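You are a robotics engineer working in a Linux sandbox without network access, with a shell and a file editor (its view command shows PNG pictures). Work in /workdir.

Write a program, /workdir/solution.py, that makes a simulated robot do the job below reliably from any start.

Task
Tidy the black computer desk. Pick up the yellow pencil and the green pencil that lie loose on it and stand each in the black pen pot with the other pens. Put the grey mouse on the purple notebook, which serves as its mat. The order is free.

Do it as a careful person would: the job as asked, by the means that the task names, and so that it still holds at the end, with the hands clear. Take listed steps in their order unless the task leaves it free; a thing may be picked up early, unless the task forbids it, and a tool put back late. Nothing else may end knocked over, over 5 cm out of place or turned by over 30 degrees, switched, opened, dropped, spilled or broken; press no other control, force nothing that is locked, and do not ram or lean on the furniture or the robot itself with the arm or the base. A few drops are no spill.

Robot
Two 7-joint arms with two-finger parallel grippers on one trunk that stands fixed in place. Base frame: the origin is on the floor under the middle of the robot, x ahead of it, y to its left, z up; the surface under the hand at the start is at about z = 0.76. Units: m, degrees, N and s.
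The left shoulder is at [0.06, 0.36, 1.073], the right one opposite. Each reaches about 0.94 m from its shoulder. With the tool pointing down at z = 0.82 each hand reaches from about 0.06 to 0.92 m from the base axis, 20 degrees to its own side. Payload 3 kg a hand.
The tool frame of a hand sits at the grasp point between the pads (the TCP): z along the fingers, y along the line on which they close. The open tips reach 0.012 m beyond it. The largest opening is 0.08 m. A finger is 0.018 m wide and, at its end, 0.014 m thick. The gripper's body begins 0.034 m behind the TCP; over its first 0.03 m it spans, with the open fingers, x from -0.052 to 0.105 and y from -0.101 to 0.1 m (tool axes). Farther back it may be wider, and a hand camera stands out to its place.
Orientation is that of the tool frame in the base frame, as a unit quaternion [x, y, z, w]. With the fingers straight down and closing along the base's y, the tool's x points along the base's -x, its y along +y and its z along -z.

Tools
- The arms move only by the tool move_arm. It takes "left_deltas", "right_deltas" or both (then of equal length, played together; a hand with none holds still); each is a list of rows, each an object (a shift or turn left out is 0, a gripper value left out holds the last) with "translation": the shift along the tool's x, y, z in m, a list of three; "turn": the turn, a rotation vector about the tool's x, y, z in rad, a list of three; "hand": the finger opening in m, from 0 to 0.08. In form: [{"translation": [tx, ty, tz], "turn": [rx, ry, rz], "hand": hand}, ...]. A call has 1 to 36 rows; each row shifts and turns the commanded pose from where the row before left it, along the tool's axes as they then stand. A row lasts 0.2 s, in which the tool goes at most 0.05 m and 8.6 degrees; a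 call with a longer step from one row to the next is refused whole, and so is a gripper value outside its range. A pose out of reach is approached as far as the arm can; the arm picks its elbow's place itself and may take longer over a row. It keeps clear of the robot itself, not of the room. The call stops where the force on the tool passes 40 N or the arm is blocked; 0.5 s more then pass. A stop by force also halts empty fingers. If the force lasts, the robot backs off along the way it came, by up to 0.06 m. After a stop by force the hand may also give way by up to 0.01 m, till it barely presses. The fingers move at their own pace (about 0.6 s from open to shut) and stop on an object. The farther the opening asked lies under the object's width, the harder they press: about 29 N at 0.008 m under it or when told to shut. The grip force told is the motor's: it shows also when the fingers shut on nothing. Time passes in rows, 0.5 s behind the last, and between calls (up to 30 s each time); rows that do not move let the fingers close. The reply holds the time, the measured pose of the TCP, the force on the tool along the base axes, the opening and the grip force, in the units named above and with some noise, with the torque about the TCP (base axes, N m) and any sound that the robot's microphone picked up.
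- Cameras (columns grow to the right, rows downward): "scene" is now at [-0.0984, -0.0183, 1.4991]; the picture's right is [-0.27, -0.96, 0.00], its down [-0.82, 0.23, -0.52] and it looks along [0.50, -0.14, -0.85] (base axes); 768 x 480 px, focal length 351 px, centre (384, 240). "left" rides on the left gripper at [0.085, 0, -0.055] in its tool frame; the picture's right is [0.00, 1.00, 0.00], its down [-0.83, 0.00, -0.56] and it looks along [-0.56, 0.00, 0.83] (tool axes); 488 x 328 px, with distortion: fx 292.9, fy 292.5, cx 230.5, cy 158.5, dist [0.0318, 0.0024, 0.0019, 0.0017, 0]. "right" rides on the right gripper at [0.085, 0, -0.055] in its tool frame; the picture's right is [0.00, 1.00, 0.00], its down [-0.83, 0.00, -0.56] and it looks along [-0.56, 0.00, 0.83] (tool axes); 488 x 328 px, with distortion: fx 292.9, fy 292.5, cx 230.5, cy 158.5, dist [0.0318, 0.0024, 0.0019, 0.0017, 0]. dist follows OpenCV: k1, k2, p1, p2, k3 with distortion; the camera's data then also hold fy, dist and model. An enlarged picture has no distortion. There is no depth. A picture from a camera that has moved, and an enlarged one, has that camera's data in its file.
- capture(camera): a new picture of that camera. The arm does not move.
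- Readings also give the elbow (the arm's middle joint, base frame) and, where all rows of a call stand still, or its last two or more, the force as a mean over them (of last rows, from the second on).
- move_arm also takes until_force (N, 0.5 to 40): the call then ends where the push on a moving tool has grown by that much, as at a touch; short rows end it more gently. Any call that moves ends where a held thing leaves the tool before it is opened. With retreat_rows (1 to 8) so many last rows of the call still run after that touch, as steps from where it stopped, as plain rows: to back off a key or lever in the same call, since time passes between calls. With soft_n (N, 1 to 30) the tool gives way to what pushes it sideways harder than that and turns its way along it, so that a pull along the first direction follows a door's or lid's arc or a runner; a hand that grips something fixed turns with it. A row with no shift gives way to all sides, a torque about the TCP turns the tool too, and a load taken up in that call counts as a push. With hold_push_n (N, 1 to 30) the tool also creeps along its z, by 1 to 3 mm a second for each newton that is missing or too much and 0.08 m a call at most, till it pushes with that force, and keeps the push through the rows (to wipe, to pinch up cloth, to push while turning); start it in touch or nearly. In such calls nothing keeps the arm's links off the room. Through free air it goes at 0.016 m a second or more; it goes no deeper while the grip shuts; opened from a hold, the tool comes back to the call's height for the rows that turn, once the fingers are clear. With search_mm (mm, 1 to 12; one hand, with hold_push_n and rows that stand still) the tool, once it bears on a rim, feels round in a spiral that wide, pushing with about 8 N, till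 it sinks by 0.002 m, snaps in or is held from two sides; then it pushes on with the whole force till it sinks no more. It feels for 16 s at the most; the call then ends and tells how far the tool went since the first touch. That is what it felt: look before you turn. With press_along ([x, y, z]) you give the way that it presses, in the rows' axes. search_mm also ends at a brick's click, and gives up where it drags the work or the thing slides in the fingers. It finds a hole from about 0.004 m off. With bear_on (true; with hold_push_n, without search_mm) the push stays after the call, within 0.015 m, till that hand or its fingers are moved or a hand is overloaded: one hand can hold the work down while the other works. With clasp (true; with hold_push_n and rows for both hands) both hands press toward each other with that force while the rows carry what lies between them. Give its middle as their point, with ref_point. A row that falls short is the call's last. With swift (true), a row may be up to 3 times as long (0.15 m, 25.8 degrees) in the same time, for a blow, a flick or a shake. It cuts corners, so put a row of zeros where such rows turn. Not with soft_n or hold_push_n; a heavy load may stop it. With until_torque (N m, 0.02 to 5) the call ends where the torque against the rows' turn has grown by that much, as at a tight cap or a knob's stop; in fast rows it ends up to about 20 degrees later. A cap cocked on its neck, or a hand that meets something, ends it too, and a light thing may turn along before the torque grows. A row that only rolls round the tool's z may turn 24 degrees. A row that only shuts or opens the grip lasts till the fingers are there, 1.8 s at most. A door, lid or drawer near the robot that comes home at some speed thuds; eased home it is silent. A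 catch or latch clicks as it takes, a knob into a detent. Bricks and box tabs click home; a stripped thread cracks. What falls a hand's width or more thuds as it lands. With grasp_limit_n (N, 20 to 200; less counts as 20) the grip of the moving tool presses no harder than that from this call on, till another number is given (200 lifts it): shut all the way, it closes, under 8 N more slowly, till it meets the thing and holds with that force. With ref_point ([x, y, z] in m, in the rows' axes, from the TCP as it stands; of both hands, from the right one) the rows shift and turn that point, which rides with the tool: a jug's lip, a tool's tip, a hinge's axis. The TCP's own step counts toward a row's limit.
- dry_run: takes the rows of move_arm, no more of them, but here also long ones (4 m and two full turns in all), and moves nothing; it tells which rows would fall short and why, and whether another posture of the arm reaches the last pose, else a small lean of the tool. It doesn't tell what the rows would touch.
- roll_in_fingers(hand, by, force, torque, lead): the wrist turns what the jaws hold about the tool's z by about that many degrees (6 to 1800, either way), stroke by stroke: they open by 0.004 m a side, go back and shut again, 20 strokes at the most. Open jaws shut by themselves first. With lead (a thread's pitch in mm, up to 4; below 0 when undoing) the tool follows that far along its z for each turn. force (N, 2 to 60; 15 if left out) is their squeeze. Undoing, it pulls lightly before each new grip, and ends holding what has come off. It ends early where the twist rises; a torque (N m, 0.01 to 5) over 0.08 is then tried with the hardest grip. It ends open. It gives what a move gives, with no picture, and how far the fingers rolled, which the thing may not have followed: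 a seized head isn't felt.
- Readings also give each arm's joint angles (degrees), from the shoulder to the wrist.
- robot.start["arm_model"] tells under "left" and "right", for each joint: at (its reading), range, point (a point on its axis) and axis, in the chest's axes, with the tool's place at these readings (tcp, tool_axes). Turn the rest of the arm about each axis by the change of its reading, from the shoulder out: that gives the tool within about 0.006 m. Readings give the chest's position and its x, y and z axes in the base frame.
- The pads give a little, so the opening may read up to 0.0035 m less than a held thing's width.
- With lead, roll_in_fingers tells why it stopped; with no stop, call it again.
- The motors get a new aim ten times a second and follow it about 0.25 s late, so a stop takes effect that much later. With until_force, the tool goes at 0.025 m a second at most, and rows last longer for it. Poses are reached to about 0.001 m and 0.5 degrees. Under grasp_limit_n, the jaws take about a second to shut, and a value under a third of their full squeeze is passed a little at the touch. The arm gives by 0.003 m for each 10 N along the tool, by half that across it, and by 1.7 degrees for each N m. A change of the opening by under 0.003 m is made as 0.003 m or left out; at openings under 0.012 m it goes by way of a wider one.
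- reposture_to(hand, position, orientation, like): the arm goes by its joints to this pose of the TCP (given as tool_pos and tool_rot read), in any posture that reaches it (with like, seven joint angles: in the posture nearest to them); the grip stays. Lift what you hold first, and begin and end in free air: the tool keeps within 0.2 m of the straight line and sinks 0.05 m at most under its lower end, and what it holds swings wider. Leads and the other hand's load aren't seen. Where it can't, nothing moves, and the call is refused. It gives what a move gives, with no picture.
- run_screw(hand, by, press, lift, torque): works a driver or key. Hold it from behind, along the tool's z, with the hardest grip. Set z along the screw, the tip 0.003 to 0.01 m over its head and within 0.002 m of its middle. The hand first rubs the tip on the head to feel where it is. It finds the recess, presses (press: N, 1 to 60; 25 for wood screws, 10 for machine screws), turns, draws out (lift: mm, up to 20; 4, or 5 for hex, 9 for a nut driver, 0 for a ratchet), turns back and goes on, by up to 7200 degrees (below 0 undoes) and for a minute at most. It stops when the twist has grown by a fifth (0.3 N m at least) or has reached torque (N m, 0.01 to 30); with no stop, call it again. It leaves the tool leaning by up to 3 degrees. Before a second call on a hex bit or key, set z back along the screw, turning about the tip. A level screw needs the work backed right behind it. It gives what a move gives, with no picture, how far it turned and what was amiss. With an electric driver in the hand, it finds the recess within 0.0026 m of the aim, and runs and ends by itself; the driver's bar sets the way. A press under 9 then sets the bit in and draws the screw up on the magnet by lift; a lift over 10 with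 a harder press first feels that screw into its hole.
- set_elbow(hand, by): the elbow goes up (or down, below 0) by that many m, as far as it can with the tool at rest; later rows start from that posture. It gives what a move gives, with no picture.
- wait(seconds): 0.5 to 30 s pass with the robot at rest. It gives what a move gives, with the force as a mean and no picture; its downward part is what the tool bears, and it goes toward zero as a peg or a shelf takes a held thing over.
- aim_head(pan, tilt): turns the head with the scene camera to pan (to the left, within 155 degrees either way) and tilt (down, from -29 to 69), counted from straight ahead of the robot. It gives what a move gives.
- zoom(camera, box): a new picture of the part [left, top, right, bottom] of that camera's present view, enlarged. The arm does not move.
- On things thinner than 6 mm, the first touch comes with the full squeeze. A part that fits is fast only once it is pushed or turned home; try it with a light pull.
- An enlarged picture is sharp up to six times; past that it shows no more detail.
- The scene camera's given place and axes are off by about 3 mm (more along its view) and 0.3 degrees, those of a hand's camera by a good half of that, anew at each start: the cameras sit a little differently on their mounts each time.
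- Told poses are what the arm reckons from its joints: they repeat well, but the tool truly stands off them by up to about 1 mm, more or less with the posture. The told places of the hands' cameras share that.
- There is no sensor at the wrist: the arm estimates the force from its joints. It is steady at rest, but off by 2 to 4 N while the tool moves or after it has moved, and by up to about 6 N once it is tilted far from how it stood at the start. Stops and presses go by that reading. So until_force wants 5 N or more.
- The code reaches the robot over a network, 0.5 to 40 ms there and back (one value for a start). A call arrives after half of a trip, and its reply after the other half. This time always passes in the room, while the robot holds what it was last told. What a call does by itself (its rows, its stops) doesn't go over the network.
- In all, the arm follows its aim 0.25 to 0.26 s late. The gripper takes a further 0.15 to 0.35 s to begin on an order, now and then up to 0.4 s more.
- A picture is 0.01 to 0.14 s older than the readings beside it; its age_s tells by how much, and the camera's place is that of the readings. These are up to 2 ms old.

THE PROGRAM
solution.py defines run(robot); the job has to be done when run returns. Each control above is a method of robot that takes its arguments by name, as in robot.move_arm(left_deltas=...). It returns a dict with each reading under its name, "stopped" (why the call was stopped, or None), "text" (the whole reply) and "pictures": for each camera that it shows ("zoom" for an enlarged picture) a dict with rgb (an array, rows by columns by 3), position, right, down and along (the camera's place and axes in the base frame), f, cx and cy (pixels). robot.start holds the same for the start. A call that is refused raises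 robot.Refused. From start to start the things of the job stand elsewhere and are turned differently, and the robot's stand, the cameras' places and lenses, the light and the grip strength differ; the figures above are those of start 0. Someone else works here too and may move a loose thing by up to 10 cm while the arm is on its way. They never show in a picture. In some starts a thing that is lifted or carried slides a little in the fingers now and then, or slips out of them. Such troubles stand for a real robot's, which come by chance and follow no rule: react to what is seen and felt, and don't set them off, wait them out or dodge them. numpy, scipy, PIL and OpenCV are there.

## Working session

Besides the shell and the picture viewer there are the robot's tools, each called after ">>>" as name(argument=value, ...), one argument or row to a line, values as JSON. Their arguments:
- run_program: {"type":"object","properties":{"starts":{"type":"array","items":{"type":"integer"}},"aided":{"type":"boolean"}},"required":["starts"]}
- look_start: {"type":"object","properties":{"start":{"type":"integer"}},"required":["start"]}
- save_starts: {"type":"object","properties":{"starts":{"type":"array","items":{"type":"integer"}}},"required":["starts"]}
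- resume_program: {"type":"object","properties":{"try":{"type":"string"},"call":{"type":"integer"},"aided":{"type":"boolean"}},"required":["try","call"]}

Start 0 reads:
time: 0.0
left_tool_pos: [0.3318, 0.0508, 1.1609]
left_tool_rot: [0.001, 1.0, -0.001, 0.0]
left_force: [0.0, 0.0, 0.0]
left_wrist_torque: [0.0, 0.0, 0.0]
left_width: 0.08
left_grip_force: 0.1
left_joint angles: [39.0, -27.0, 8.1, 132.4, 3.9, 74.3, 45.1]
left_elbow: [-0.0022, 0.3959, 1.392]
right_tool_pos: [0.5397, -0.4025, 1.0996]
right_tool_rot: [0.0, 1.0, 0.0, 0.0]
right_force: [0.0, 0.0, 0.0]
right_wrist_torque: [0.0, 0.0, 0.0]
right_width: 0.08
right_grip_force: 0.0
right_joint angles: [-3.7, -12.5, -1.3, 128.3, -0.3, 64.2, -4.8]
right_elbow: [0.072, -0.363, 1.399]
chest position: [-0.0001, -0.0001, 1.073]
chest axes: [[1.0, 0.0, 0.0], [0.0, 1.0, 0.0], [0.0, 0.0, 1.0]]
head pan, tilt: [-15.6, 58.7]
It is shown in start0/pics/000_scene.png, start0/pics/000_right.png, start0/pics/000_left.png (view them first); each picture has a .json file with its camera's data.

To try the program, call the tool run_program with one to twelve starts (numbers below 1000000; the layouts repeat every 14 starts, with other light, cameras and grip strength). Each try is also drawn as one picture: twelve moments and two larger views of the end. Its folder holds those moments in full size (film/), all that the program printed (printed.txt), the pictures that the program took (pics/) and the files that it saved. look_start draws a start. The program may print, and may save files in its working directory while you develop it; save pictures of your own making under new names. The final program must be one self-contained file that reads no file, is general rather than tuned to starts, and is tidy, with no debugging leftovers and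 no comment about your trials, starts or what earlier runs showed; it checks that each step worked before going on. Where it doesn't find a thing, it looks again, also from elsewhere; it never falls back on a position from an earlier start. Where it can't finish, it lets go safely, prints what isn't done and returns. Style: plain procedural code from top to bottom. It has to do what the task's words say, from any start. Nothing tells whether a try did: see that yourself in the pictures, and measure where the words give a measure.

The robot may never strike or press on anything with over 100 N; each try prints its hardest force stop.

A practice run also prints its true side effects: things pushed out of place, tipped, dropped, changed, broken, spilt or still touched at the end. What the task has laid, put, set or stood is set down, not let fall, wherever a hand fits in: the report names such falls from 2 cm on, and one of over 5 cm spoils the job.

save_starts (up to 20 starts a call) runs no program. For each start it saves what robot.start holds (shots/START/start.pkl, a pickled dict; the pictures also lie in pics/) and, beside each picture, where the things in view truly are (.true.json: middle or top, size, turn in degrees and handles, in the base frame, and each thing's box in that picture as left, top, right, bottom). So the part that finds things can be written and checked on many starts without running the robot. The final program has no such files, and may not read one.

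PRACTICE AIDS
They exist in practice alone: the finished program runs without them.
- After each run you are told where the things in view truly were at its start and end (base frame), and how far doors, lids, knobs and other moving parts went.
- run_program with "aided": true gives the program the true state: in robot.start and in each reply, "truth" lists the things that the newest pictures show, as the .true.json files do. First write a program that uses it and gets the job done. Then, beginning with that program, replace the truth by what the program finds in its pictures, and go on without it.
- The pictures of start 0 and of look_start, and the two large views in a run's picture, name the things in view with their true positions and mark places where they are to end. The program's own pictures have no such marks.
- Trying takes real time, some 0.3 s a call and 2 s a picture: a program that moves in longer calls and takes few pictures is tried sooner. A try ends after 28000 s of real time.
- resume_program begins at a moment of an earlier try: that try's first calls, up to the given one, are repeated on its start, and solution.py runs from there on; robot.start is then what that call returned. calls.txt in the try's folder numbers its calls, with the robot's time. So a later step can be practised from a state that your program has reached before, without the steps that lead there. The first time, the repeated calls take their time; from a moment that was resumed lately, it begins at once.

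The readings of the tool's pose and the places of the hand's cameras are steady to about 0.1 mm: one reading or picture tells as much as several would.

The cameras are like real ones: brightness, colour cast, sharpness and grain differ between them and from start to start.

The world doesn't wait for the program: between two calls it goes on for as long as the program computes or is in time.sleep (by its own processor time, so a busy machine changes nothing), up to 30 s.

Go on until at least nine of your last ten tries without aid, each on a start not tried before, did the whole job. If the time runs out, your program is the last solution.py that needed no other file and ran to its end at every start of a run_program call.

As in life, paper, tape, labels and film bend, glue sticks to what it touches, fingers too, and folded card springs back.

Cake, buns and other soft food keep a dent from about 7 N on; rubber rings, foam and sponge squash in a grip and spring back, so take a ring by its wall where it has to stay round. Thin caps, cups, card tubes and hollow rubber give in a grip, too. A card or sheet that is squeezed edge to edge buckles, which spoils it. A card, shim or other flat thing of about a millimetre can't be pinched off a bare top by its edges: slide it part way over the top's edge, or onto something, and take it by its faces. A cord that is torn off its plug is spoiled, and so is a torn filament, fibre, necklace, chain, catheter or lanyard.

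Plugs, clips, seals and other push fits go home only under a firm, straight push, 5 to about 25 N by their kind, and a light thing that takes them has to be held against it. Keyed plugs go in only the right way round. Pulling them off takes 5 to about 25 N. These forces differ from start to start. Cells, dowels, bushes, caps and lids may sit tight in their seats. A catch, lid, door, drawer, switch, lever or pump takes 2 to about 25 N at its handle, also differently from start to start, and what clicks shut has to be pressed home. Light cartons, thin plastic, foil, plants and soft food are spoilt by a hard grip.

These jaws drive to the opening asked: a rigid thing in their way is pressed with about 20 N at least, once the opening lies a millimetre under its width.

```bash
cd /workdir; ls -laR . | head -50; cat start0/pics/*.json; nproc; python3 -V; pip list 2>/dev/null
```

```text
.:
total 16
drwxr-xr-x  4 agent agent 4096 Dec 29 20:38 .
drwxr-xr-x 22 root  root  4096 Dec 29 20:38 ..
drwxr-xr-x  2 agent agent 4096 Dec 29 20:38 pics
drwxr-xr-x  3 agent agent 4096 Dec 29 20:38 start0

./pics:
total 8
drwxr-xr-x 2 agent agent 4096 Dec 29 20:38 .
drwxr-xr-x 4 agent agent 4096 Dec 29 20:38 ..

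./start0:
total 12
drwxr-xr-x 3 agent agent 4096 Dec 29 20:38 .
drwxr-xr-x 4 agent agent 4096 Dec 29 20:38 ..
drwxr-xr-x 2 agent agent 4096 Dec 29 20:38 pics

./start0/pics:
total 1008
drwxr-xr-x 2 agent agent   4096 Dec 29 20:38 .
drwxr-xr-x 3 agent agent   4096 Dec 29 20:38 ..
-rw-r--r-- 1 agent agent    274 Jan  1  1970 000_left.json
-rw-r--r-- 1 agent agent 218745 Jan  1  1970 000_left.png
-rw-r--r-- 1 agent agent    275 Jan  1  1970 000_right.json
-rw-r--r-- 1 agent agent 204800 Jan  1  1970 000_right.png
-rw-r--r-- 1 agent agent    201 Jan  1  1970 000_scene.json
-rw-r--r-- 1 agent agent 585056 Jan  1  1970 000_scene.png
{"position": [0.2468, 0.0513, 1.2157], "right": [0.0018, 1.0, -0.0019], "down": [0.8265, -0.0005, 0.5631], "along": [0.5631, -0.0025, -0.8265], "f": 292.9, "cx": 230.5, "cy": 158.5, "fy": 292.5, "dist": [0.0318, 0.0024, 0.0019, 0.0017, 0], "model": "radial", "age_s": 0.021}{"position": [0.4541, -0.4036, 1.1549], "right": [0.0004, 1.0, -0.0002], "down": [0.8268, -0.0003, 0.5625], "along": [0.5625, -0.0004, -0.8268], "f": 292.9, "cx": 230.5, "cy": 158.5, "fy": 292.5, "dist": [0.0318, 0.0024, 0.0019, 0.0017, 0], "model": "radial", "age_s": 0.017}{"position": [-0.0984, -0.0183, 1.4991], "right": [-0.2687, -0.9632, 0.0], "down": [-0.8227, 0.2295, -0.5201], "along": [0.5009, -0.1398, -0.8541], "f": 350.6, "cx": 384.0, "cy": 240.0, "age_s": 0.038}2
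Python 3.13.15
```

View /workdir/start0/pics/000_scene.png

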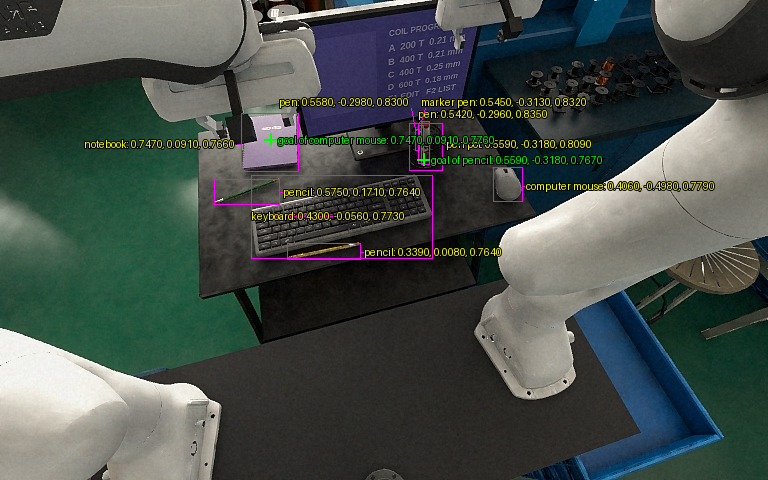

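View /workdir/start0/pics/000_right.png

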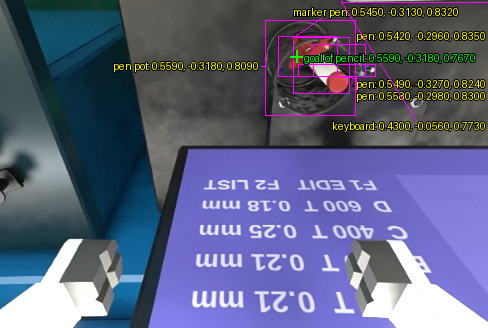

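View /workdir/start0/pics/000_left.png

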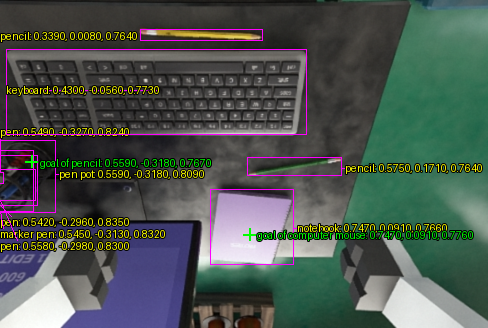

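>>> save_starts(
  starts=[0,1,2,3,4,5,6,7,8,9,10,11,12,13,14,15,16,17,18,19],
)

```text
shots/0: start.pkl, pics/000_scene.true.json, pics/000_right.true.json, pics/000_left.true.json
shots/1: start.pkl, pics/000_scene.true.json, pics/000_right.true.json, pics/000_left.true.json
shots/2: start.pkl, pics/000_scene.true.json, pics/000_right.true.json, pics/000_left.true.json
shots/3: start.pkl, pics/000_scene.true.json, pics/000_right.true.json, pics/000_left.true.json
shots/4: start.pkl, pics/000_scene.true.json, pics/000_right.true.json, pics/000_left.true.json
shots/5: start.pkl, pics/000_scene.true.json, pics/000_right.true.json, pics/000_left.true.json
shots/6: start.pkl, pics/000_scene.true.json, pics/000_right.true.json, pics/000_left.true.json
shots/7: start.pkl, pics/000_scene.true.json, pics/000_right.true.json, pics/000_left.true.json
shots/8: start.pkl, pics/000_scene.true.json, pics/000_right.true.json, pics/000_left.true.json
shots/9: start.pkl, pics/000_scene.true.json, pics/000_right.true.json, pics/000_left.true.json
shots/10: start.pkl, pics/000_scene.true.json, pics/000_right.true.json, pics/000_left.true.json
shots/11: start.pkl, pics/000_scene.true.json, pics/000_right.true.json, pics/000_left.true.json
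shots/12: start.pkl, pics/000_scene.true.json, pics/000_right.true.json, pics/000_left.true.json
shots/13: start.pkl, pics/000_scene.true.json, pics/000_right.true.json, pics/000_left.true.json
shots/14: start.pkl, pics/000_scene.true.json, pics/000_right.true.json, pics/000_left.true.json
shots/15: start.pkl, pics/000_scene.true.json, pics/000_right.true.json, pics/000_left.true.json
shots/16: start.pkl, pics/000_scene.true.json, pics/000_right.true.json, pics/000_left.true.json
shots/17: start.pkl, pics/000_scene.true.json, pics/000_right.true.json, pics/000_left.true.json
shots/18: start.pkl, pics/000_scene.true.json, pics/000_right.true.json, pics/000_left.true.json
shots/19: start.pkl, pics/000_scene.true.json, pics/000_right.true.json, pics/000_left.true.json
```

```bash
cd /workdir; ls -R shots/0; cat shots/0/pics/000_scene.true.json; python3 -c "
import pickle
d=pickle.load(open('shots/0/start.pkl','rb'))
for k,v in d.items():
    if k=='pictures':
        for c,p in v.items(): print(c,{a:(b if a!='rgb' else b.shape) for a,b in p.items()})
    else: print(k,':',v)
"; python3 -c "import numpy,scipy,cv2,PIL;print(numpy.__version__,scipy.__version__,cv2.__version__,PIL.__version__)"; python3 -c "import matplotlib"; free -g
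```

```text
shots/0:
pics
start.pkl

shots/0/pics:
000_left.json
000_left.png
000_left.true.json
000_right.json
000_right.png
000_right.true.json
000_scene.json
000_scene.png
000_scene.true.json
{"time_s": 0.0, "things": [{"name": "pencil", "centre": [0.339, 0.008, 0.764], "size": [0.172, 0.008, 0.008], "yaw": 87.0, "tilt": 0, "foot_top_z": [0.76, 0.768], "box": [287, 243, 360, 259]}, {"name": "pen pot", "centre": [0.559, -0.318, 0.809], "size": [0.08, 0.08, 0.098], "yaw": 8.0, "tilt": 0, "foot_top_z": [0.76, 0.858], "box": [409, 123, 442, 170]}, {"name": "pencil", "centre": [0.575, 0.171, 0.764], "size": [0.172, 0.008, 0.008], "yaw": -78.0, "tilt": 0, "foot_top_z": [0.76, 0.768], "box": [214, 179, 279, 204]}, {"name": "computer mouse", "centre": [0.406, -0.498, 0.779], "size": [0.063, 0.112, 0.038], "yaw": -103.0, "tilt": 0, "foot_top_z": [0.76, 0.798], "box": [493, 167, 522, 201]}, {"name": "notebook", "centre": [0.747, 0.091, 0.766], "size": [0.155, 0.21, 0.013], "yaw": -97.0, "tilt": 0, "foot_top_z": [0.76, 0.773], "box": [241, 113, 298, 171]}, {"name": "pen", "centre": [0.542, -0.296, 0.835], "size": [0.142, 0.012, 0.01], "yaw": -48.0, "tilt": 92, "foot_top_z": [0.763, 0.906], "box": [418, 125, 423, 163]}, {"name": "pen", "centre": [0.549, -0.327, 0.824], "size": [0.142, 0.012, 0.01], "yaw": -22.0, "tilt": 123, "foot_top_z": [0.761, 0.886]}, {"name": "marker pen", "centre": [0.545, -0.313, 0.832], "size": [0.135, 0.02, 0.018], "yaw": -114.0, "tilt": 88, "foot_top_z": [0.764, 0.9], "box": [421, 121, 429, 164]}, {"name": "pen", "centre": [0.558, -0.298, 0.83], "size": [0.142, 0.012, 0.01], "yaw": -41.0, "tilt": 74, "foot_top_z": [0.761, 0.899], "box": [415, 129, 419, 150]}, {"name": "keyboard", "centre": [0.43, -0.056, 0.773], "size": [0.44, 0.135, 0.026], "yaw": -90.0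, "tilt": 0, "foot_top_z": [0.76, 0.786], "box": [251, 175, 432, 258]}]}stopped : None
text : time: 0.0
left_tool_pos: [0.3318, 0.0508, 1.1609]
left_tool_rot: [0.001, 1.0, -0.001, 0.0]
left_force: [0.0, 0.0, 0.0]
left_wrist_torque: [0.0, 0.0, 0.0]
left_width: 0.08
left_grip_force: 0.1
left_joint angles: [39.0, -27.0, 8.1, 132.4, 3.9, 74.3, 45.1]
left_elbow: [-0.0022, 0.3959, 1.392]
right_tool_pos: [0.5397, -0.4025, 1.0996]
right_tool_rot: [0.0, 1.0, 0.0, 0.0]
right_force: [0.0, 0.0, 0.0]
right_wrist_torque: [0.0, 0.0, 0.0]
right_width: 0.08
right_grip_force: 0.0
right_joint angles: [-3.7, -12.5, -1.3, 128.3, -0.3, 64.2, -4.8]
right_elbow: [0.072, -0.363, 1.399]
chest position: [-0.0001, -0.0001, 1.073]
chest axes: [[1.0, 0.0, 0.0], [0.0, 1.0, 0.0], [0.0, 0.0, 1.0]]
head pan, tilt: [-15.6, 58.7]
time : 0.0
left_tool_pos : [0.3318, 0.0508, 1.1609]
left_tool_rot : [0.001, 1.0, -0.001, 0.0]
left_force : [0.0, 0.0, 0.0]
left_wrist_torque : [0.0, 0.0, 0.0]
left_width : 0.08
left_grip_force : 0.1
left_joint angles : [39.0, -27.0, 8.1, 132.4, 3.9, 74.3, 45.1]
left_elbow : [-0.0022, 0.3959, 1.392]
right_tool_pos : [0.5397, -0.4025, 1.0996]
right_tool_rot : [0.0, 1.0, 0.0, 0.0]
right_force : [0.0, 0.0, 0.0]
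right_wrist_torque : [0.0, 0.0, 0.0]
right_width : 0.08
right_grip_force : 0.0
right_joint angles : [-3.7, -12.5, -1.3, 128.3, -0.3, 64.2, -4.8]
right_elbow : [0.072, -0.363, 1.399]
chest position : [-0.0001, -0.0001, 1.073]
chest axes : [[1.0, 0.0, 0.0], [0.0, 1.0, 0.0], [0.0, 0.0, 1.0]]
head pan, tilt : [-15.6, 58.7]
scene {'position': array([-0.0984, -0.0183,  1.4991]), 'right': array([-0.2687, -0.9632,  0.    ]), 'down': array([-0.8227,  0.2295, -0.5201]), 'along': array([ 0.5009, -0.1398, -0.8541]), 'f': 350.6, 'cx': 384.0, 'cy': 240.0, 'age_s': 0.038, 'rgb': (480, 768, 3)}
right {'position': array([ 0.4541, -0.4036,  1.1549]), 'right': array([ 4.e-04,  1.e+00, -2.e-04]), 'down': array([ 8.268e-01, -3.000e-04,  5.625e-01]), 'along': array([ 5.625e-01, -4.000e-04, -8.268e-01]), 'f': 292.9, 'cx': 230.5, 'cy': 158.5, 'fy': 292.5, 'dist': array([0.0318, 0.0024, 0.0019, 0.0017, 0.    ]), 'model': 'radial', 'age_s': 0.017, 'rgb': (328, 488, 3)}
left {'position': array([0.2468, 0.0513, 1.2157]), 'right': array([ 0.0018,  1.    , -0.0019]), 'down': array([ 8.265e-01, -5.000e-04,  5.631e-01]), 'along': array([ 0.5631, -0.0025, -0.8265]), 'f': 292.9, 'cx': 230.5, 'cy': 158.5, 'fy': 292.5, 'dist': array([0.0318, 0.0024, 0.0019, 0.0017, 0.    ]), 'model': 'radial', 'age_s': 0.021, 'rgb': (328, 488, 3)}
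arm_model : {'left': {'at': [38.98, -27.04, 8.15, 132.43, 3.89, 74.32, 45.14], 'range': [[-164.0, 164.0], [-99.0, 99.0], [-164.0, 164.0], [6.0, 174.0], [-164.0, 164.0], [-33.0, 179.0], [-209.0, 119.0]], 'point': [[0.06, 0.36, 0.0], [0.06, 0.36, 0.0], [-0.0517, 0.4504, 0.2815], [-0.0025, 0.3955, 0.3186], [0.2697, 0.1134, 0.2947], [0.2697, 0.1134, 0.2947], [0.3318, 0.0508, 0.1878]], 'axis': [[0.0, 0.0, -1.0], [0.6291, 0.7773, 0.0], [0.3533, -0.286, -0.8907], [0.7209, 0.69, 0.0644], [-0.6785, 0.6837, 0.2688], [0.7097, 0.7045, -0.0009], [-0.0004, 0.0017, 1.0]], 'slides': [False, False, False, False, False, False, False], 'tcp': [0.3318, 0.0506, 0.0878], 'tool_axes': [[-1.0, 0.0011, -0.0004], [0.0011, 1.0, -0.0017], [0.0004, -0.0017, -1.0]]}, 'right': {'at': [-3.67, -12.54, -1.32, 128.32, -0.32, 64.24, -4.82], 'range': [[-164.0, 164.0], [-99.0, 99.0], [-164.0, 164.0], [6.0, 174.0], [-164.0, 164.0], [-33.0, 179.0], [-209.0, 119.0]], 'point': [[0.06, -0.36, 0.0], [0.06, -0.36, 0.0], [-0.0085, -0.3556, 0.3085], [0.0718, -0.3627, 0.3264], [0.452, -0.3951, 0.2336], [0.452, -0.3951, 0.2336], [0.5397, -0.4025, 0.1266]], 'axis': [[0.0, 0.0, 1.0], [0.064, 0.998, 0.0], [-0.2166, 0.0139, 0.9762], [0.0863, 0.9963, 0.005], [0.8973, -0.0756, -0.435], [0.0839, 0.9965, 0.0], [-0.0004, 0.0, -1.0]], 'slides': [False, False, False, False, False, False, False], 'tcp': [0.5397, -0.4025, 0.0266], 'tool_axes': [[-1.0, -0.0002, 0.0004], [-0.0002, 1.0, 0.0], [-0.0004, 0.0, -1.0]]}}
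2.3.5 1.16.1 4.12.0 12.3.0
               total        used        free      shared  buff/cache   available
Mem:               3           0           3           0           0           3
Swap:              0           0           0Traceback (most recent call last):
  File "<string>", line 1, in <module>
    import matplotlib
ModuleNotFoundError: No module named 'matplotlib'
```

```bash
cd /workdir; mkdir -p v; cat > mont.py <<'E'
import pickle,numpy as np,cv2
for g in range(0,16,4):
    ims=[]
    for s in range(g,g+4):
        d=pickle.load(open(f'shots/{s}/start.pkl','rb'))
        im=d['pictures']['scene']['rgb'].copy()
        cv2.putText(im,str(s),(10,30),0,1,(255,255,0),2)
        ims.append(im)
    m=np.vstack([np.hstack(ims[:2]),np.hstack(ims[2:])])
    cv2.imwrite(f'v/m{g}.png',m[...,::-1])
E
python3 mont.py
```

```text
(no output)
```

View /workdir/v/m0.png

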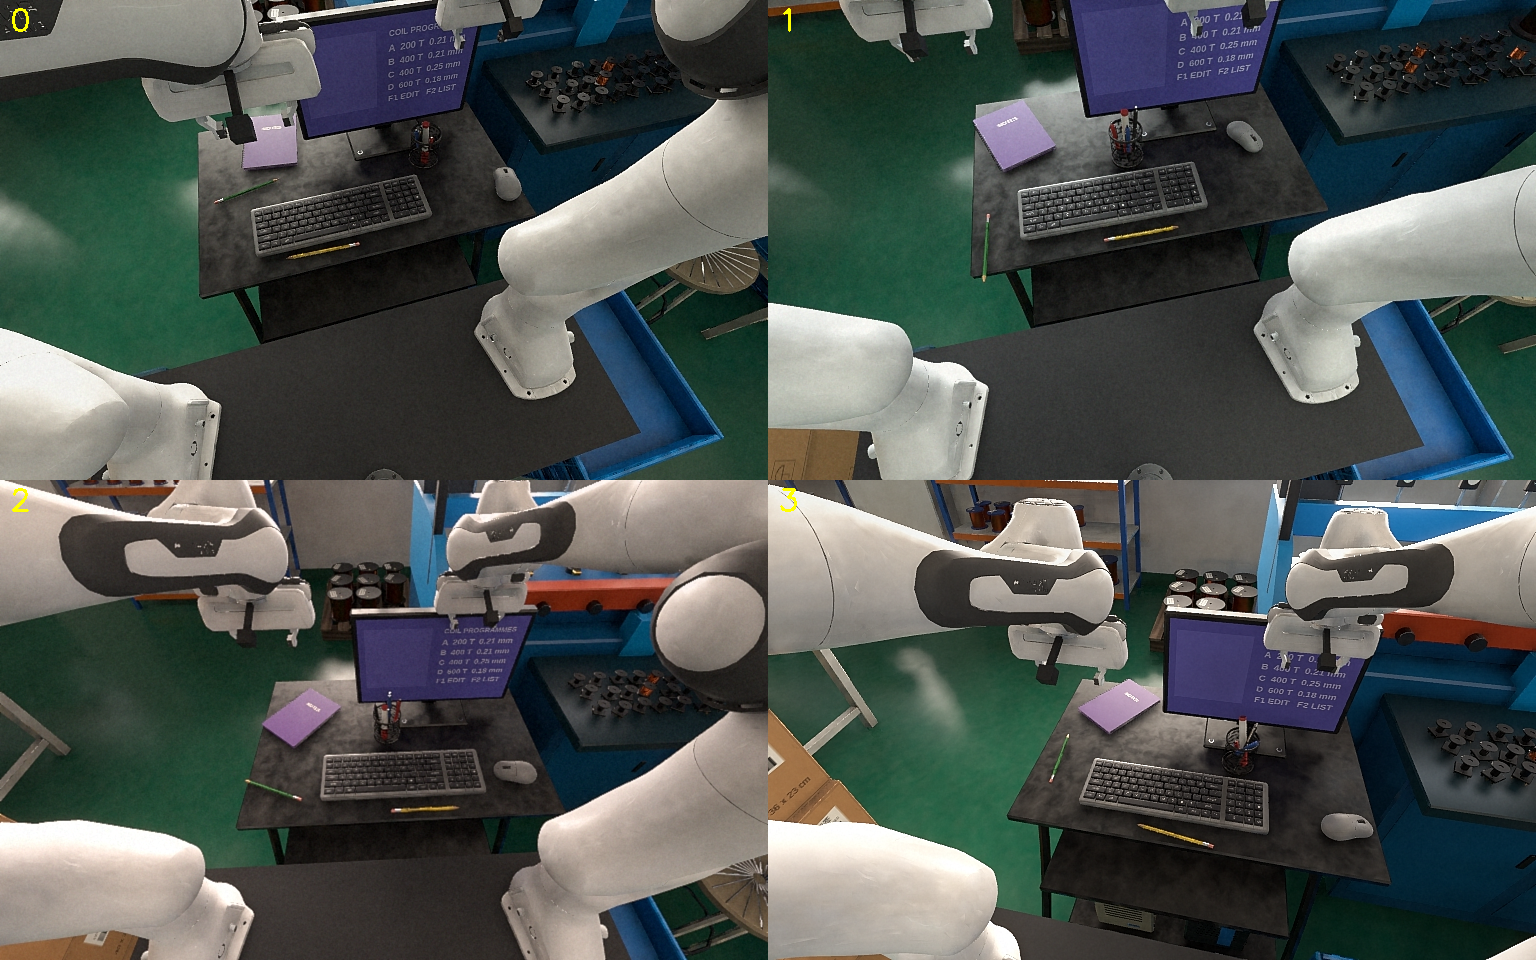

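View /workdir/v/m4.png

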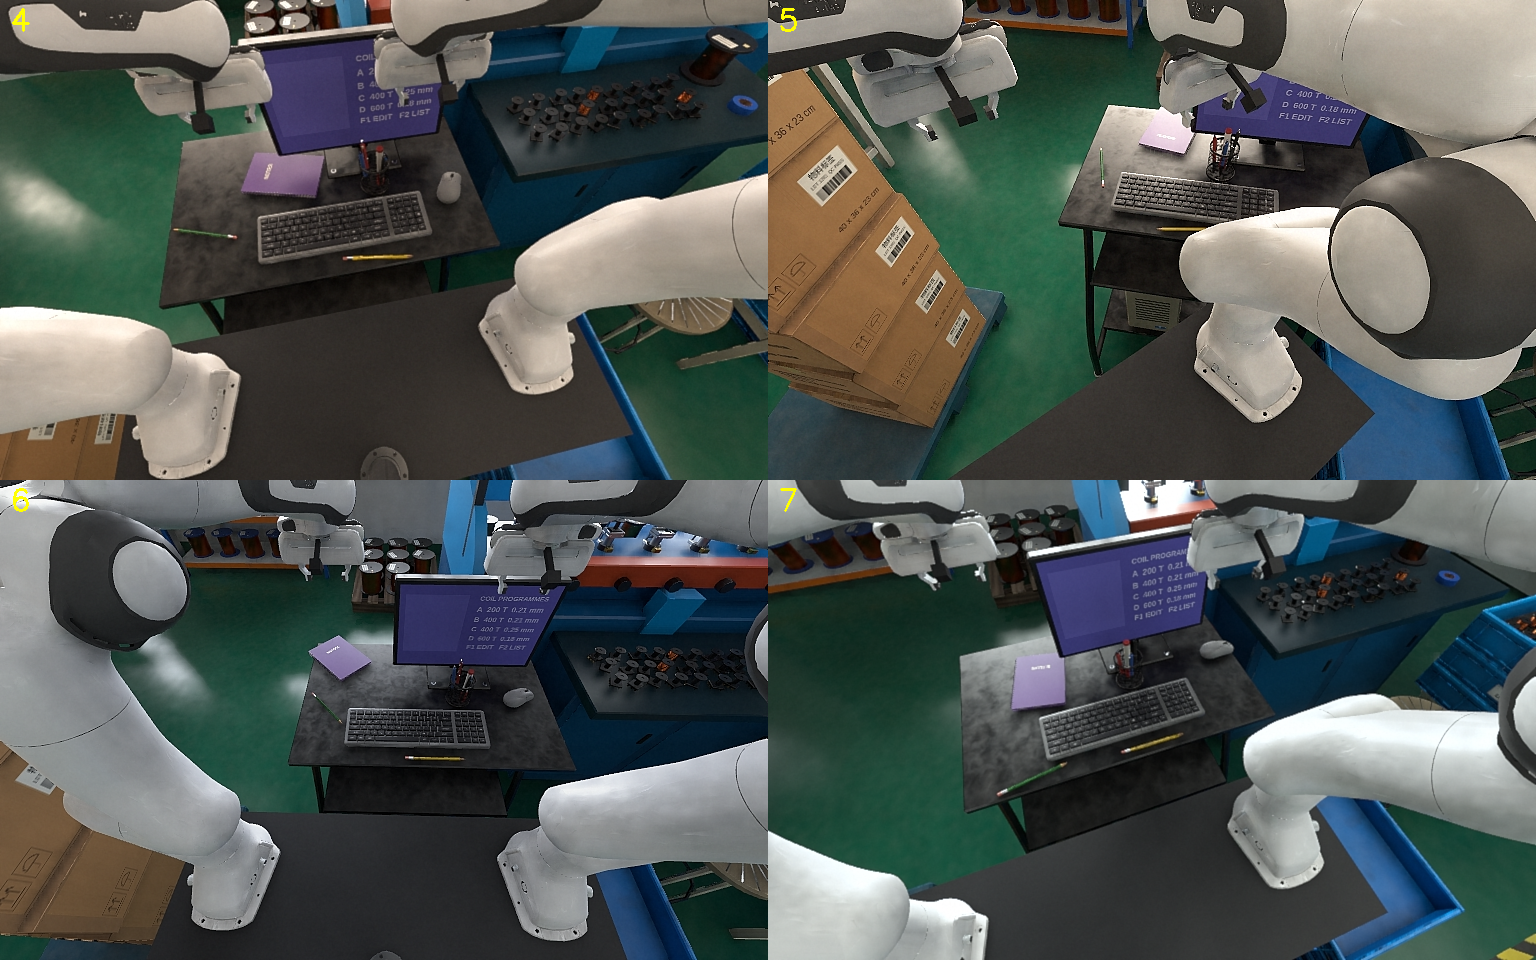

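View /workdir/v/m8.png

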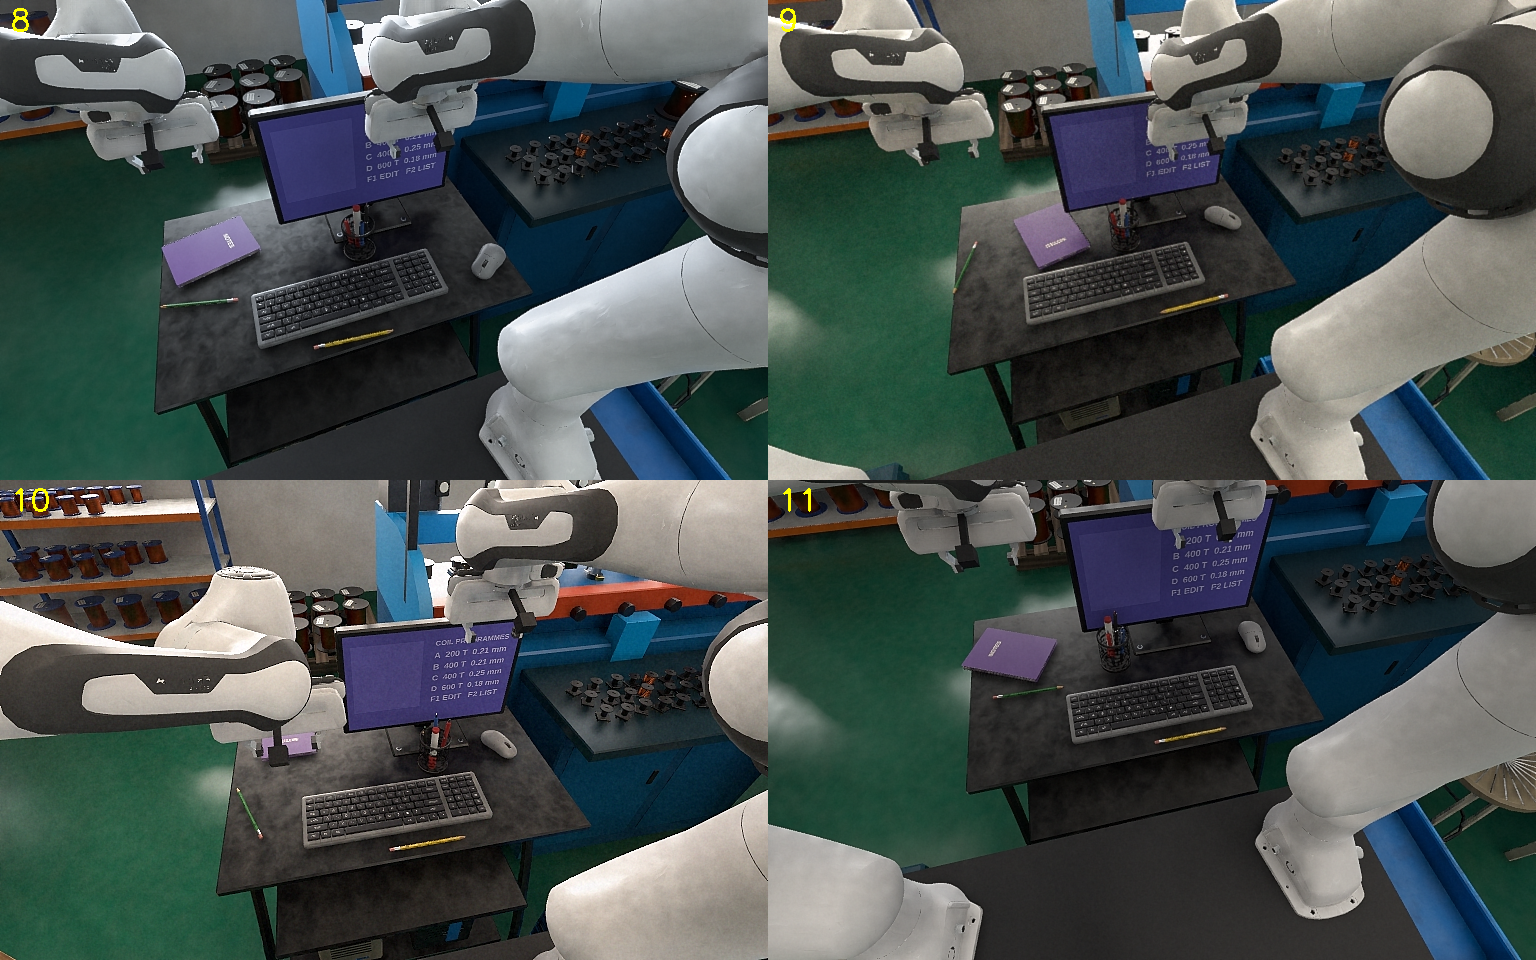

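View /workdir/v/m12.png

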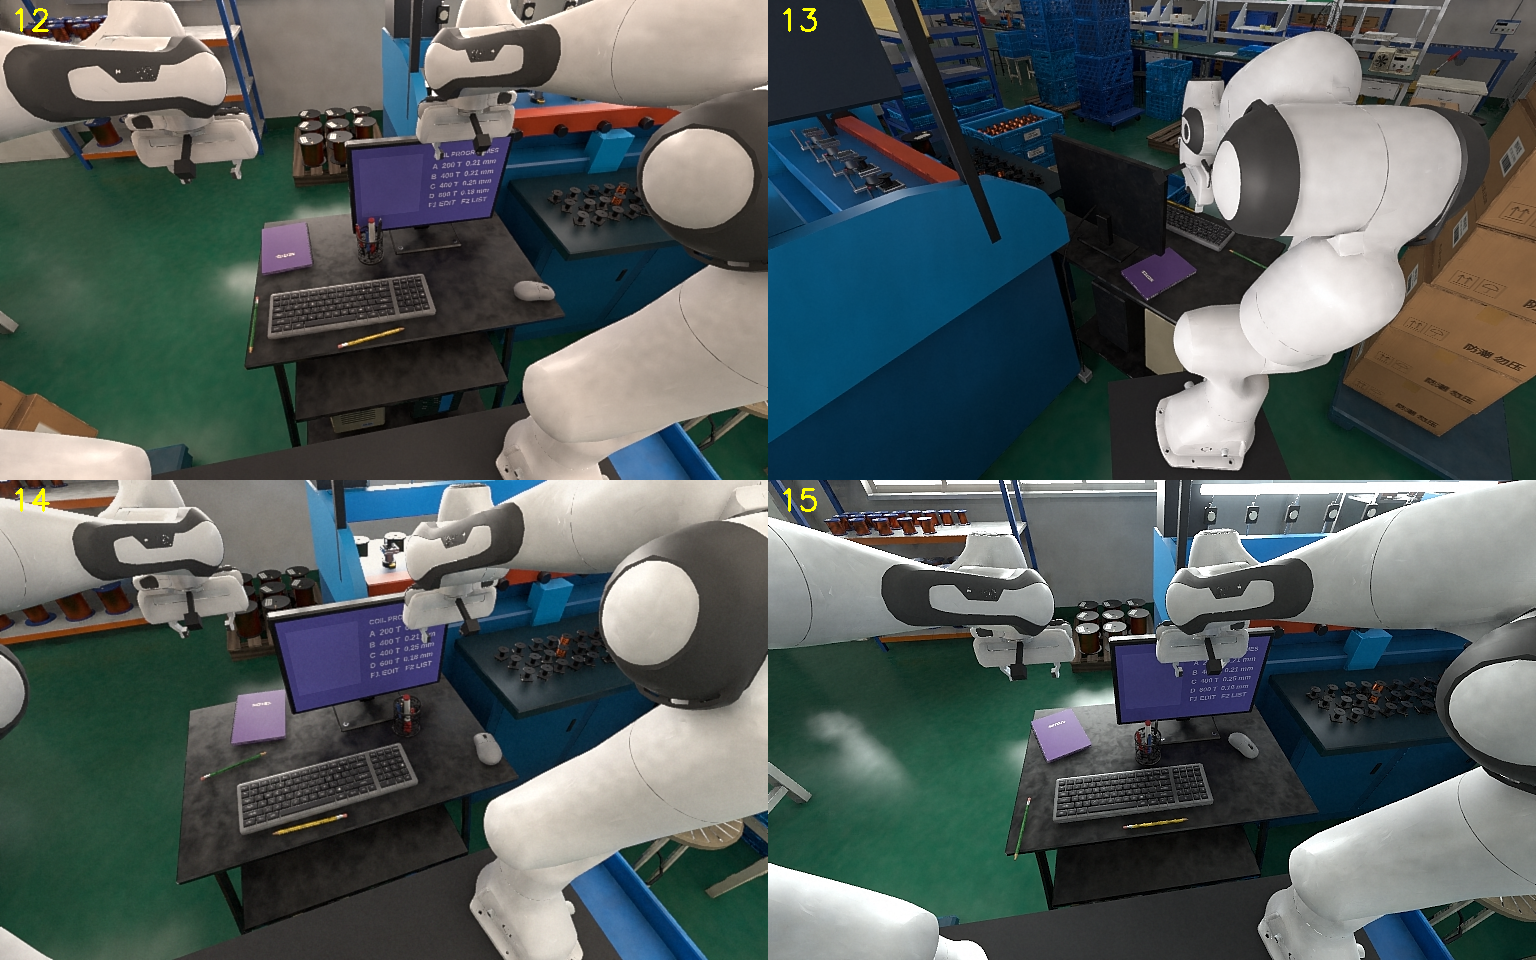

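```bash
cd /workdir; cat > tab.py <<'E'
import json,pickle,sys
for s in range(int(sys.argv[1]),int(sys.argv[2])):
    d=pickle.load(open(f'shots/{s}/start.pkl','rb'))
    print('==',s,'L',d['left_tool_pos'],'R',d['right_tool_pos'],d['head pan, tilt'],d['chest position'])
    seen={}
    for c in ['scene','left','right']:
        for t in json.load(open(f'shots/{s}/pics/000_{c}.true.json'))['things']:
            seen[(t['name'],tuple(t['centre']))]=t
    for k in sorted(seen):
        t=seen[k]
        if t['name'] in('pen','marker pen'): continue
        print('   ',t['name'],t['centre'],t['size'],t['yaw'],t['tilt'] or '')
    print('    pens',[ (k[0][0],seen[k]['foot_top_z'][1]) for k in seen if k[0] in('pen','marker pen')])
E
python3 tab.py 0 16
```

```text
== 0 L [0.3318, 0.0508, 1.1609] R [0.5397, -0.4025, 1.0996] [-15.6, 58.7] [-0.0001, -0.0001, 1.073]
    computer mouse [0.406, -0.498, 0.779] [0.063, 0.112, 0.038] -103.0 
    keyboard [0.43, -0.056, 0.773] [0.44, 0.135, 0.026] -90.0 
    notebook [0.747, 0.091, 0.766] [0.155, 0.21, 0.013] -97.0 
    pen pot [0.559, -0.318, 0.809] [0.08, 0.08, 0.098] 8.0 
    pencil [0.339, 0.008, 0.764] [0.172, 0.008, 0.008] 87.0 
    pencil [0.575, 0.171, 0.764] [0.172, 0.008, 0.008] -78.0 
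    pens [('p', 0.906), ('p', 0.886), ('m', 0.9), ('p', 0.899)]
== 1 L [0.5543, 0.2091, 1.105] R [0.4685, -0.2607, 1.1428] [-12.3, 60.3] [-0.0001, 0.0, 1.0728]
    computer mouse [0.555, -0.41, 0.779] [0.063, 0.112, 0.038] 115.0 
    keyboard [0.43, -0.034, 0.773] [0.44, 0.135, 0.026] -90.0 
    notebook [0.699, 0.194, 0.766] [0.155, 0.21, 0.013] -68.0 
    pen pot [0.56, -0.094, 0.809] [0.08, 0.08, 0.098] 180.0 
    pencil [0.325, -0.084, 0.764] [0.172, 0.008, 0.008] -90.0 
    pencil [0.365, 0.263, 0.764] [0.172, 0.008, 0.008] 177.0 9
    pens [('p', 0.906), ('p', 0.906), ('p', 0.906), ('m', 0.899)]
== 2 L [0.4716, 0.2043, 1.1492] R [0.5873, -0.256, 1.105] [-3.2, 48.0] [0.0, -0.0001, 1.0729]
    computer mouse [0.367, -0.388, 0.779] [0.063, 0.112, 0.038] -12.0 
    keyboard [0.38, -0.077, 0.773] [0.44, 0.135, 0.026] -90.0 
    notebook [0.618, 0.228, 0.766] [0.155, 0.21, 0.013] -130.0 
    pen pot [0.529, -0.043, 0.809] [0.08, 0.08, 0.098] -17.0 
    pencil [0.275, -0.127, 0.764] [0.172, 0.008, 0.008] -90.0 
    pencil [0.35, 0.273, 0.764] [0.172, 0.008, 0.008] 67.0 
    pens [('p', 0.906), ('p', 0.906), ('m', 0.899), ('p', 0.906)]
== 3 L [0.4519, 0.2659, 1.1121] R [0.6172, -0.1737, 1.0805] [10.9, 42.4] [-0.0, -0.0001, 1.0731]
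    computer mouse [0.458, -0.315, 0.779] [0.063, 0.112, 0.038] -164.0 
    keyboard [0.48, 0.073, 0.773] [0.44, 0.135, 0.026] -90.0 
    notebook [0.783, 0.289, 0.766] [0.155, 0.21, 0.013] -124.0 
    pen pot [0.61, -0.074, 0.809] [0.08, 0.08, 0.098] 76.0 
    pencil [0.372, 0.056, 0.764] [0.172, 0.008, 0.008] 83.0 
    pencil [0.544, 0.39, 0.764] [0.172, 0.008, 0.008] 5.0 
    pens [('p', 0.886), ('m', 0.897), ('p', 0.884), ('p', 0.886)]
== 4 L [0.4517, 0.1778, 1.0817] R [0.4384, -0.2085, 1.086] [-11.2, 59.9] [0.0003, -0.0001, 1.0731]
    computer mouse [0.447, -0.31, 0.779] [0.063, 0.112, 0.038] -116.0 
    keyboard [0.38, -0.004, 0.773] [0.44, 0.135, 0.026] -90.0 
    notebook [0.59, 0.142, 0.766] [0.155, 0.21, 0.013] -16.0 
    pen pot [0.506, -0.109, 0.809] [0.08, 0.08, 0.098] 101.0 
    pencil [0.275, -0.073, 0.764] [0.172, 0.008, 0.008] -99.0 
    pencil [0.432, 0.353, 0.764] [0.172, 0.008, 0.008] 70.0 
    pens [('p', 0.906), ('m', 0.899), ('p', 0.906), ('p', 0.906)]
== 5 L [0.4765, -0.0924, 1.1618] R [0.3297, -0.4733, 1.1153] [-35.3, 52.3] [-0.0001, 0.0001, 1.0729]
    keyboard [0.412, -0.549, 0.773] [0.44, 0.135, 0.026] -135.0 
    notebook [0.698, -0.689, 0.766] [0.155, 0.21, 0.013] 34.0 
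    pen pot [0.462, -0.684, 0.809] [0.08, 0.08, 0.098] 135.0 
    pencil [0.344, -0.479, 0.764] [0.172, 0.008, 0.008] 55.0 
    pencil [0.68, -0.416, 0.764] [0.172, 0.008, 0.008] -29.0 
    pens [('p', 0.906), ('p', 0.906), ('p', 0.906), ('m', 0.899)]
== 6 L [0.6539, 0.173, 1.1319] R [0.5428, -0.295, 1.1647] [1.6, 53.2] [-0.0, -0.0, 1.073]
    computer mouse [0.561, -0.432, 0.779] [0.063, 0.112, 0.038] -150.0 
    notebook [0.756, 0.2, 0.766] [0.155, 0.21, 0.013] -46.0 
    pen pot [0.559, -0.228, 0.809] [0.08, 0.08, 0.098] 76.0 
    pencil [0.325, -0.132, 0.764] [0.172, 0.008, 0.008] -90.0 
    pencil [0.509, 0.214, 0.764] [0.172, 0.008, 0.008] -137.0 
    pens [('p', 0.906), ('p', 0.906), ('m', 0.899), ('p', 0.906)]
== 7 L [0.6822, 0.1529, 1.0928] R [0.3962, -0.372, 1.1535] [-19.8, 55.1] [0.0, -0.0, 1.073]
    computer mouse [0.58, -0.488, 0.779] [0.063, 0.112, 0.038] 180.0 
    notebook [0.65, 0.071, 0.766] [0.155, 0.21, 0.013] -100.0 
    pen pot [0.56, -0.188, 0.809] [0.08, 0.08, 0.098] 180.0 
    pencil [0.325, -0.178, 0.764] [0.172, 0.008, 0.008] -90.0 
    pencil [0.329, 0.134, 0.764] [0.172, 0.008, 0.008] -80.0 
    pens [('p', 0.906), ('p', 0.906), ('p', 0.906), ('m', 0.899)]
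== 8 L [0.6235, 0.1544, 1.0779] R [0.4833, -0.2966, 1.1012] [-19.5, 46.9] [0.0001, -0.0001, 1.073]
    computer mouse [0.409, -0.475, 0.779] [0.063, 0.112, 0.038] 35.0 
    keyboard [0.43, -0.126, 0.773] [0.44, 0.135, 0.026] -90.0 
    notebook [0.691, 0.176, 0.766] [0.155, 0.21, 0.013] -164.0 
    pen pot [0.56, -0.186, 0.809] [0.08, 0.08, 0.098] 180.0 
    pencil [0.32, -0.101, 0.764] [0.172, 0.008, 0.008] -96.0 
    pencil [0.525, 0.209, 0.764] [0.172, 0.008, 0.008] 77.0 
    pens [('p', 0.906), ('p', 0.906), ('p', 0.906), ('m', 0.899)]
== 9 L [0.6374, 0.1913, 1.0936] R [0.5366, -0.3018, 1.0777] [-16.5, 46.4] [-0.0001, -0.0001, 1.0729]
    computer mouse [0.61, -0.445, 0.779] [0.063, 0.112, 0.038] 133.0 
    keyboard [0.48, -0.092, 0.773] [0.44, 0.135, 0.026] -90.0 
    notebook [0.698, 0.042, 0.766] [0.155, 0.21, 0.013] 106.0 
    pen pot [0.61, -0.152, 0.809] [0.08, 0.08, 0.098] -180.0 
    pencil [0.361, -0.263, 0.764] [0.172, 0.008, 0.008] 90.0 
    pencil [0.641, 0.272, 0.764] [0.172, 0.008, 0.008] 163.0 
    pens [('p', 0.906), ('p', 0.906), ('p', 0.906), ('m', 0.899)]
== 10 L [0.4066, 0.0549, 1.0825] R [0.5402, -0.3477, 1.1764] [-10.7, 40.2] [0.0001, 0.0, 1.073]
    computer mouse [0.634, -0.479, 0.779] [0.063, 0.112, 0.038] 116.0 
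    keyboard [0.48, -0.15, 0.773] [0.44, 0.135, 0.026] -90.0 
    notebook [0.812, 0.098, 0.766] [0.155, 0.21, 0.013] 90.0 
    pen pot [0.609, -0.28, 0.809] [0.08, 0.08, 0.098] -16.0 
    pencil [0.375, -0.2, 0.764] [0.172, 0.008, 0.008] -90.0 
    pencil [0.538, 0.197, 0.764] [0.172, 0.008, 0.008] 23.0 
    pens [('p', 0.906), ('p', 0.906), ('p', 0.906), ('m', 0.899)]
== 11 L [0.5586, 0.1363, 1.1111] R [0.5546, -0.2714, 1.103] [-13.3, 55.9] [-0.0002, -0.0001, 1.073]
    computer mouse [0.589, -0.462, 0.779] [0.063, 0.112, 0.038] 88.0 
    keyboard [0.43, -0.157, 0.773] [0.44, 0.135, 0.026] -90.0 
    notebook [0.68, 0.195, 0.766] [0.155, 0.21, 0.013] -26.0 
    pen pot [0.594, -0.078, 0.809] [0.08, 0.08, 0.098] -143.0 
    pencil [0.325, -0.207, 0.764] [0.172, 0.008, 0.008] -90.0 
    pencil [0.539, 0.155, 0.764] [0.172, 0.008, 0.008] -91.0 
    pens [('p', 0.906), ('p', 0.906), ('p', 0.906), ('m', 0.899)]
== 12 L [0.5417, 0.2228, 1.1703] R [0.5585, -0.3002, 1.1606] [-10.1, 42.5] [0.0001, 0.0, 1.073]
    computer mouse [0.43, -0.532, 0.779] [0.063, 0.112, 0.038] 170.0 
    notebook [0.75, 0.162, 0.766] [0.155, 0.21, 0.013] 95.0 
    pen pot [0.663, -0.102, 0.809] [0.08, 0.08, 0.098] 160.0 
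    pencil [0.373, -0.062, 0.764] [0.172, 0.008, 0.008] -82.0 
    pencil [0.47, 0.237, 0.764] [0.172, 0.008, 0.008] 180.0 
    pens [('p', 0.906), ('p', 0.906), ('m', 0.899), ('p', 0.906)]
== 13 L [0.0684, 0.7799, 1.0873] R [0.5947, 0.0138, 1.1456] [81.4, 39.0] [0.0, -0.0, 1.073]
    notebook [-0.007, 0.834, 0.766] [0.155, 0.21, 0.013] 118.0 
    pencil [0.157, 1.222, 0.764] [0.172, 0.008, 0.008] 135.0 
    pencil [0.323, 0.846, 0.764] [0.172, 0.008, 0.008] 130.0 
    pens []
== 14 L [0.684, 0.1259, 1.1097] R [0.5176, -0.3807, 1.0946] [-19.0, 45.4] [0.0001, 0.0001, 1.073]
    computer mouse [0.406, -0.498, 0.779] [0.063, 0.112, 0.038] -103.0 
    notebook [0.747, 0.091, 0.766] [0.155, 0.21, 0.013] -97.0 
    pen pot [0.559, -0.318, 0.809] [0.08, 0.08, 0.098] 8.0 
    pencil [0.339, 0.008, 0.764] [0.172, 0.008, 0.008] 87.0 
    pencil [0.575, 0.171, 0.764] [0.172, 0.008, 0.008] -78.0 
    pens [('p', 0.906), ('p', 0.886), ('m', 0.9), ('p', 0.899)]
== 15 L [0.5456, 0.1722, 1.1145] R [0.5074, -0.2092, 1.1168] [-8.1, 42.9] [0.0001, 0.0, 1.0729]
    computer mouse [0.555, -0.41, 0.779] [0.063, 0.112, 0.038] 115.0 
    keyboard [0.43, -0.034, 0.773] [0.44, 0.135, 0.026] -90.0 
    notebook [0.699, 0.194, 0.766] [0.155, 0.21, 0.013] -68.0 
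    pen pot [0.56, -0.094, 0.809] [0.08, 0.08, 0.098] 180.0 
    pencil [0.325, -0.084, 0.764] [0.172, 0.008, 0.008] -90.0 
    pencil [0.365, 0.263, 0.764] [0.172, 0.008, 0.008] 177.0 9
    pens [('p', 0.906), ('p', 0.906), ('p', 0.906), ('m', 0.899)]
```

>>> look_start(
  start=13,
)

```text
time: 0.0
left_tool_pos: [0.0684, 0.7799, 1.0873]
left_tool_rot: [-0.001, 1.0, 0.0, 0.0]
left_force: [0.0, 0.0, 0.0]
left_wrist_torque: [0.0, 0.0, 0.0]
left_width: 0.0799
left_grip_force: 0.2
left_joint angles: [-85.0, -23.0, -3.5, 140.1, -1.6, 62.9, -87.5]
left_elbow: [0.0512, 0.3129, 1.3958]
right_tool_pos: [0.5947, 0.0138, 1.1456]
right_tool_rot: [-0.001, 1.0, 0.0, 0.0]
right_force: [0.0, 0.0, 0.0]
right_wrist_torque: [0.0, 0.0, 0.0]
right_width: 0.0799
right_grip_force: 0.0
right_joint angles: [30.6, 17.1, 5.2, 84.8, -1.6, 78.1, 35.8]
right_elbow: [0.2041, -0.266, 1.3509]
chest position: [0.0, -0.0, 1.073]
chest axes: [[1.0, 0.0, 0.0], [0.0, 1.0, 0.0], [0.0, 0.0, 1.0]]
head pan, tilt: [81.4, 39.0]
pictures: runs/002_start13/pics/000_scene.png, runs/002_start13/pics/000_right.png, runs/002_start13/pics/000_left.png
```

>>> look_start(
  start=5,
)

```text
time: 0.0
left_tool_pos: [0.4765, -0.0924, 1.1618]
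left_tool_rot: [0.0, 1.0, 0.0, 0.0]
left_force: [0.0, 0.0, 0.0]
left_wrist_torque: [0.0, 0.0, 0.0]
left_width: 0.08
left_grip_force: 0.0
left_joint angles: [42.5, 9.7, 5.4, 92.8, -1.0, 77.6, 48.0]
left_elbow: [0.1541, 0.2641, 1.371]
right_tool_pos: [0.3297, -0.4733, 1.1153]
right_tool_rot: [0.0, 1.0, 0.0, 0.0]
right_force: [0.0, 0.0, 0.0]
right_wrist_torque: [0.0, 0.0, 0.0]
right_width: 0.08
right_grip_force: 0.0
right_joint angles: [-21.3, -49.7, -1.2, 154.5, -1.0, 75.3, -21.8]
right_elbow: [-0.1162, -0.2939, 1.3399]
chest position: [-0.0001, 0.0001, 1.0729]
chest axes: [[1.0, 0.0, 0.0], [0.0, 1.0, 0.0], [0.0, 0.0, 1.0]]
head pan, tilt: [-35.3, 52.3]
pictures: runs/003_start5/pics/000_scene.png, runs/003_start5/pics/000_right.png, runs/003_start5/pics/000_left.png
```

>>> save_starts(
  starts=[27,41,55,69,33,47,61,75],
)

```text
shots/27: start.pkl, pics/000_scene.true.json, pics/000_right.true.json, pics/000_left.true.json
shots/41: start.pkl, pics/000_scene.true.json, pics/000_right.true.json, pics/000_left.true.json
shots/55: start.pkl, pics/000_scene.true.json, pics/000_right.true.json, pics/000_left.true.json
shots/69: start.pkl, pics/000_scene.true.json, pics/000_right.true.json, pics/000_left.true.json
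shots/33: start.pkl, pics/000_scene.true.json, pics/000_right.true.json, pics/000_left.true.json
shots/47: start.pkl, pics/000_scene.true.json, pics/000_right.true.json, pics/000_left.true.json
shots/61: start.pkl, pics/000_scene.true.json, pics/000_right.true.json, pics/000_left.true.json
shots/75: start.pkl, pics/000_scene.true.json, pics/000_right.true.json, pics/000_left.true.json
```

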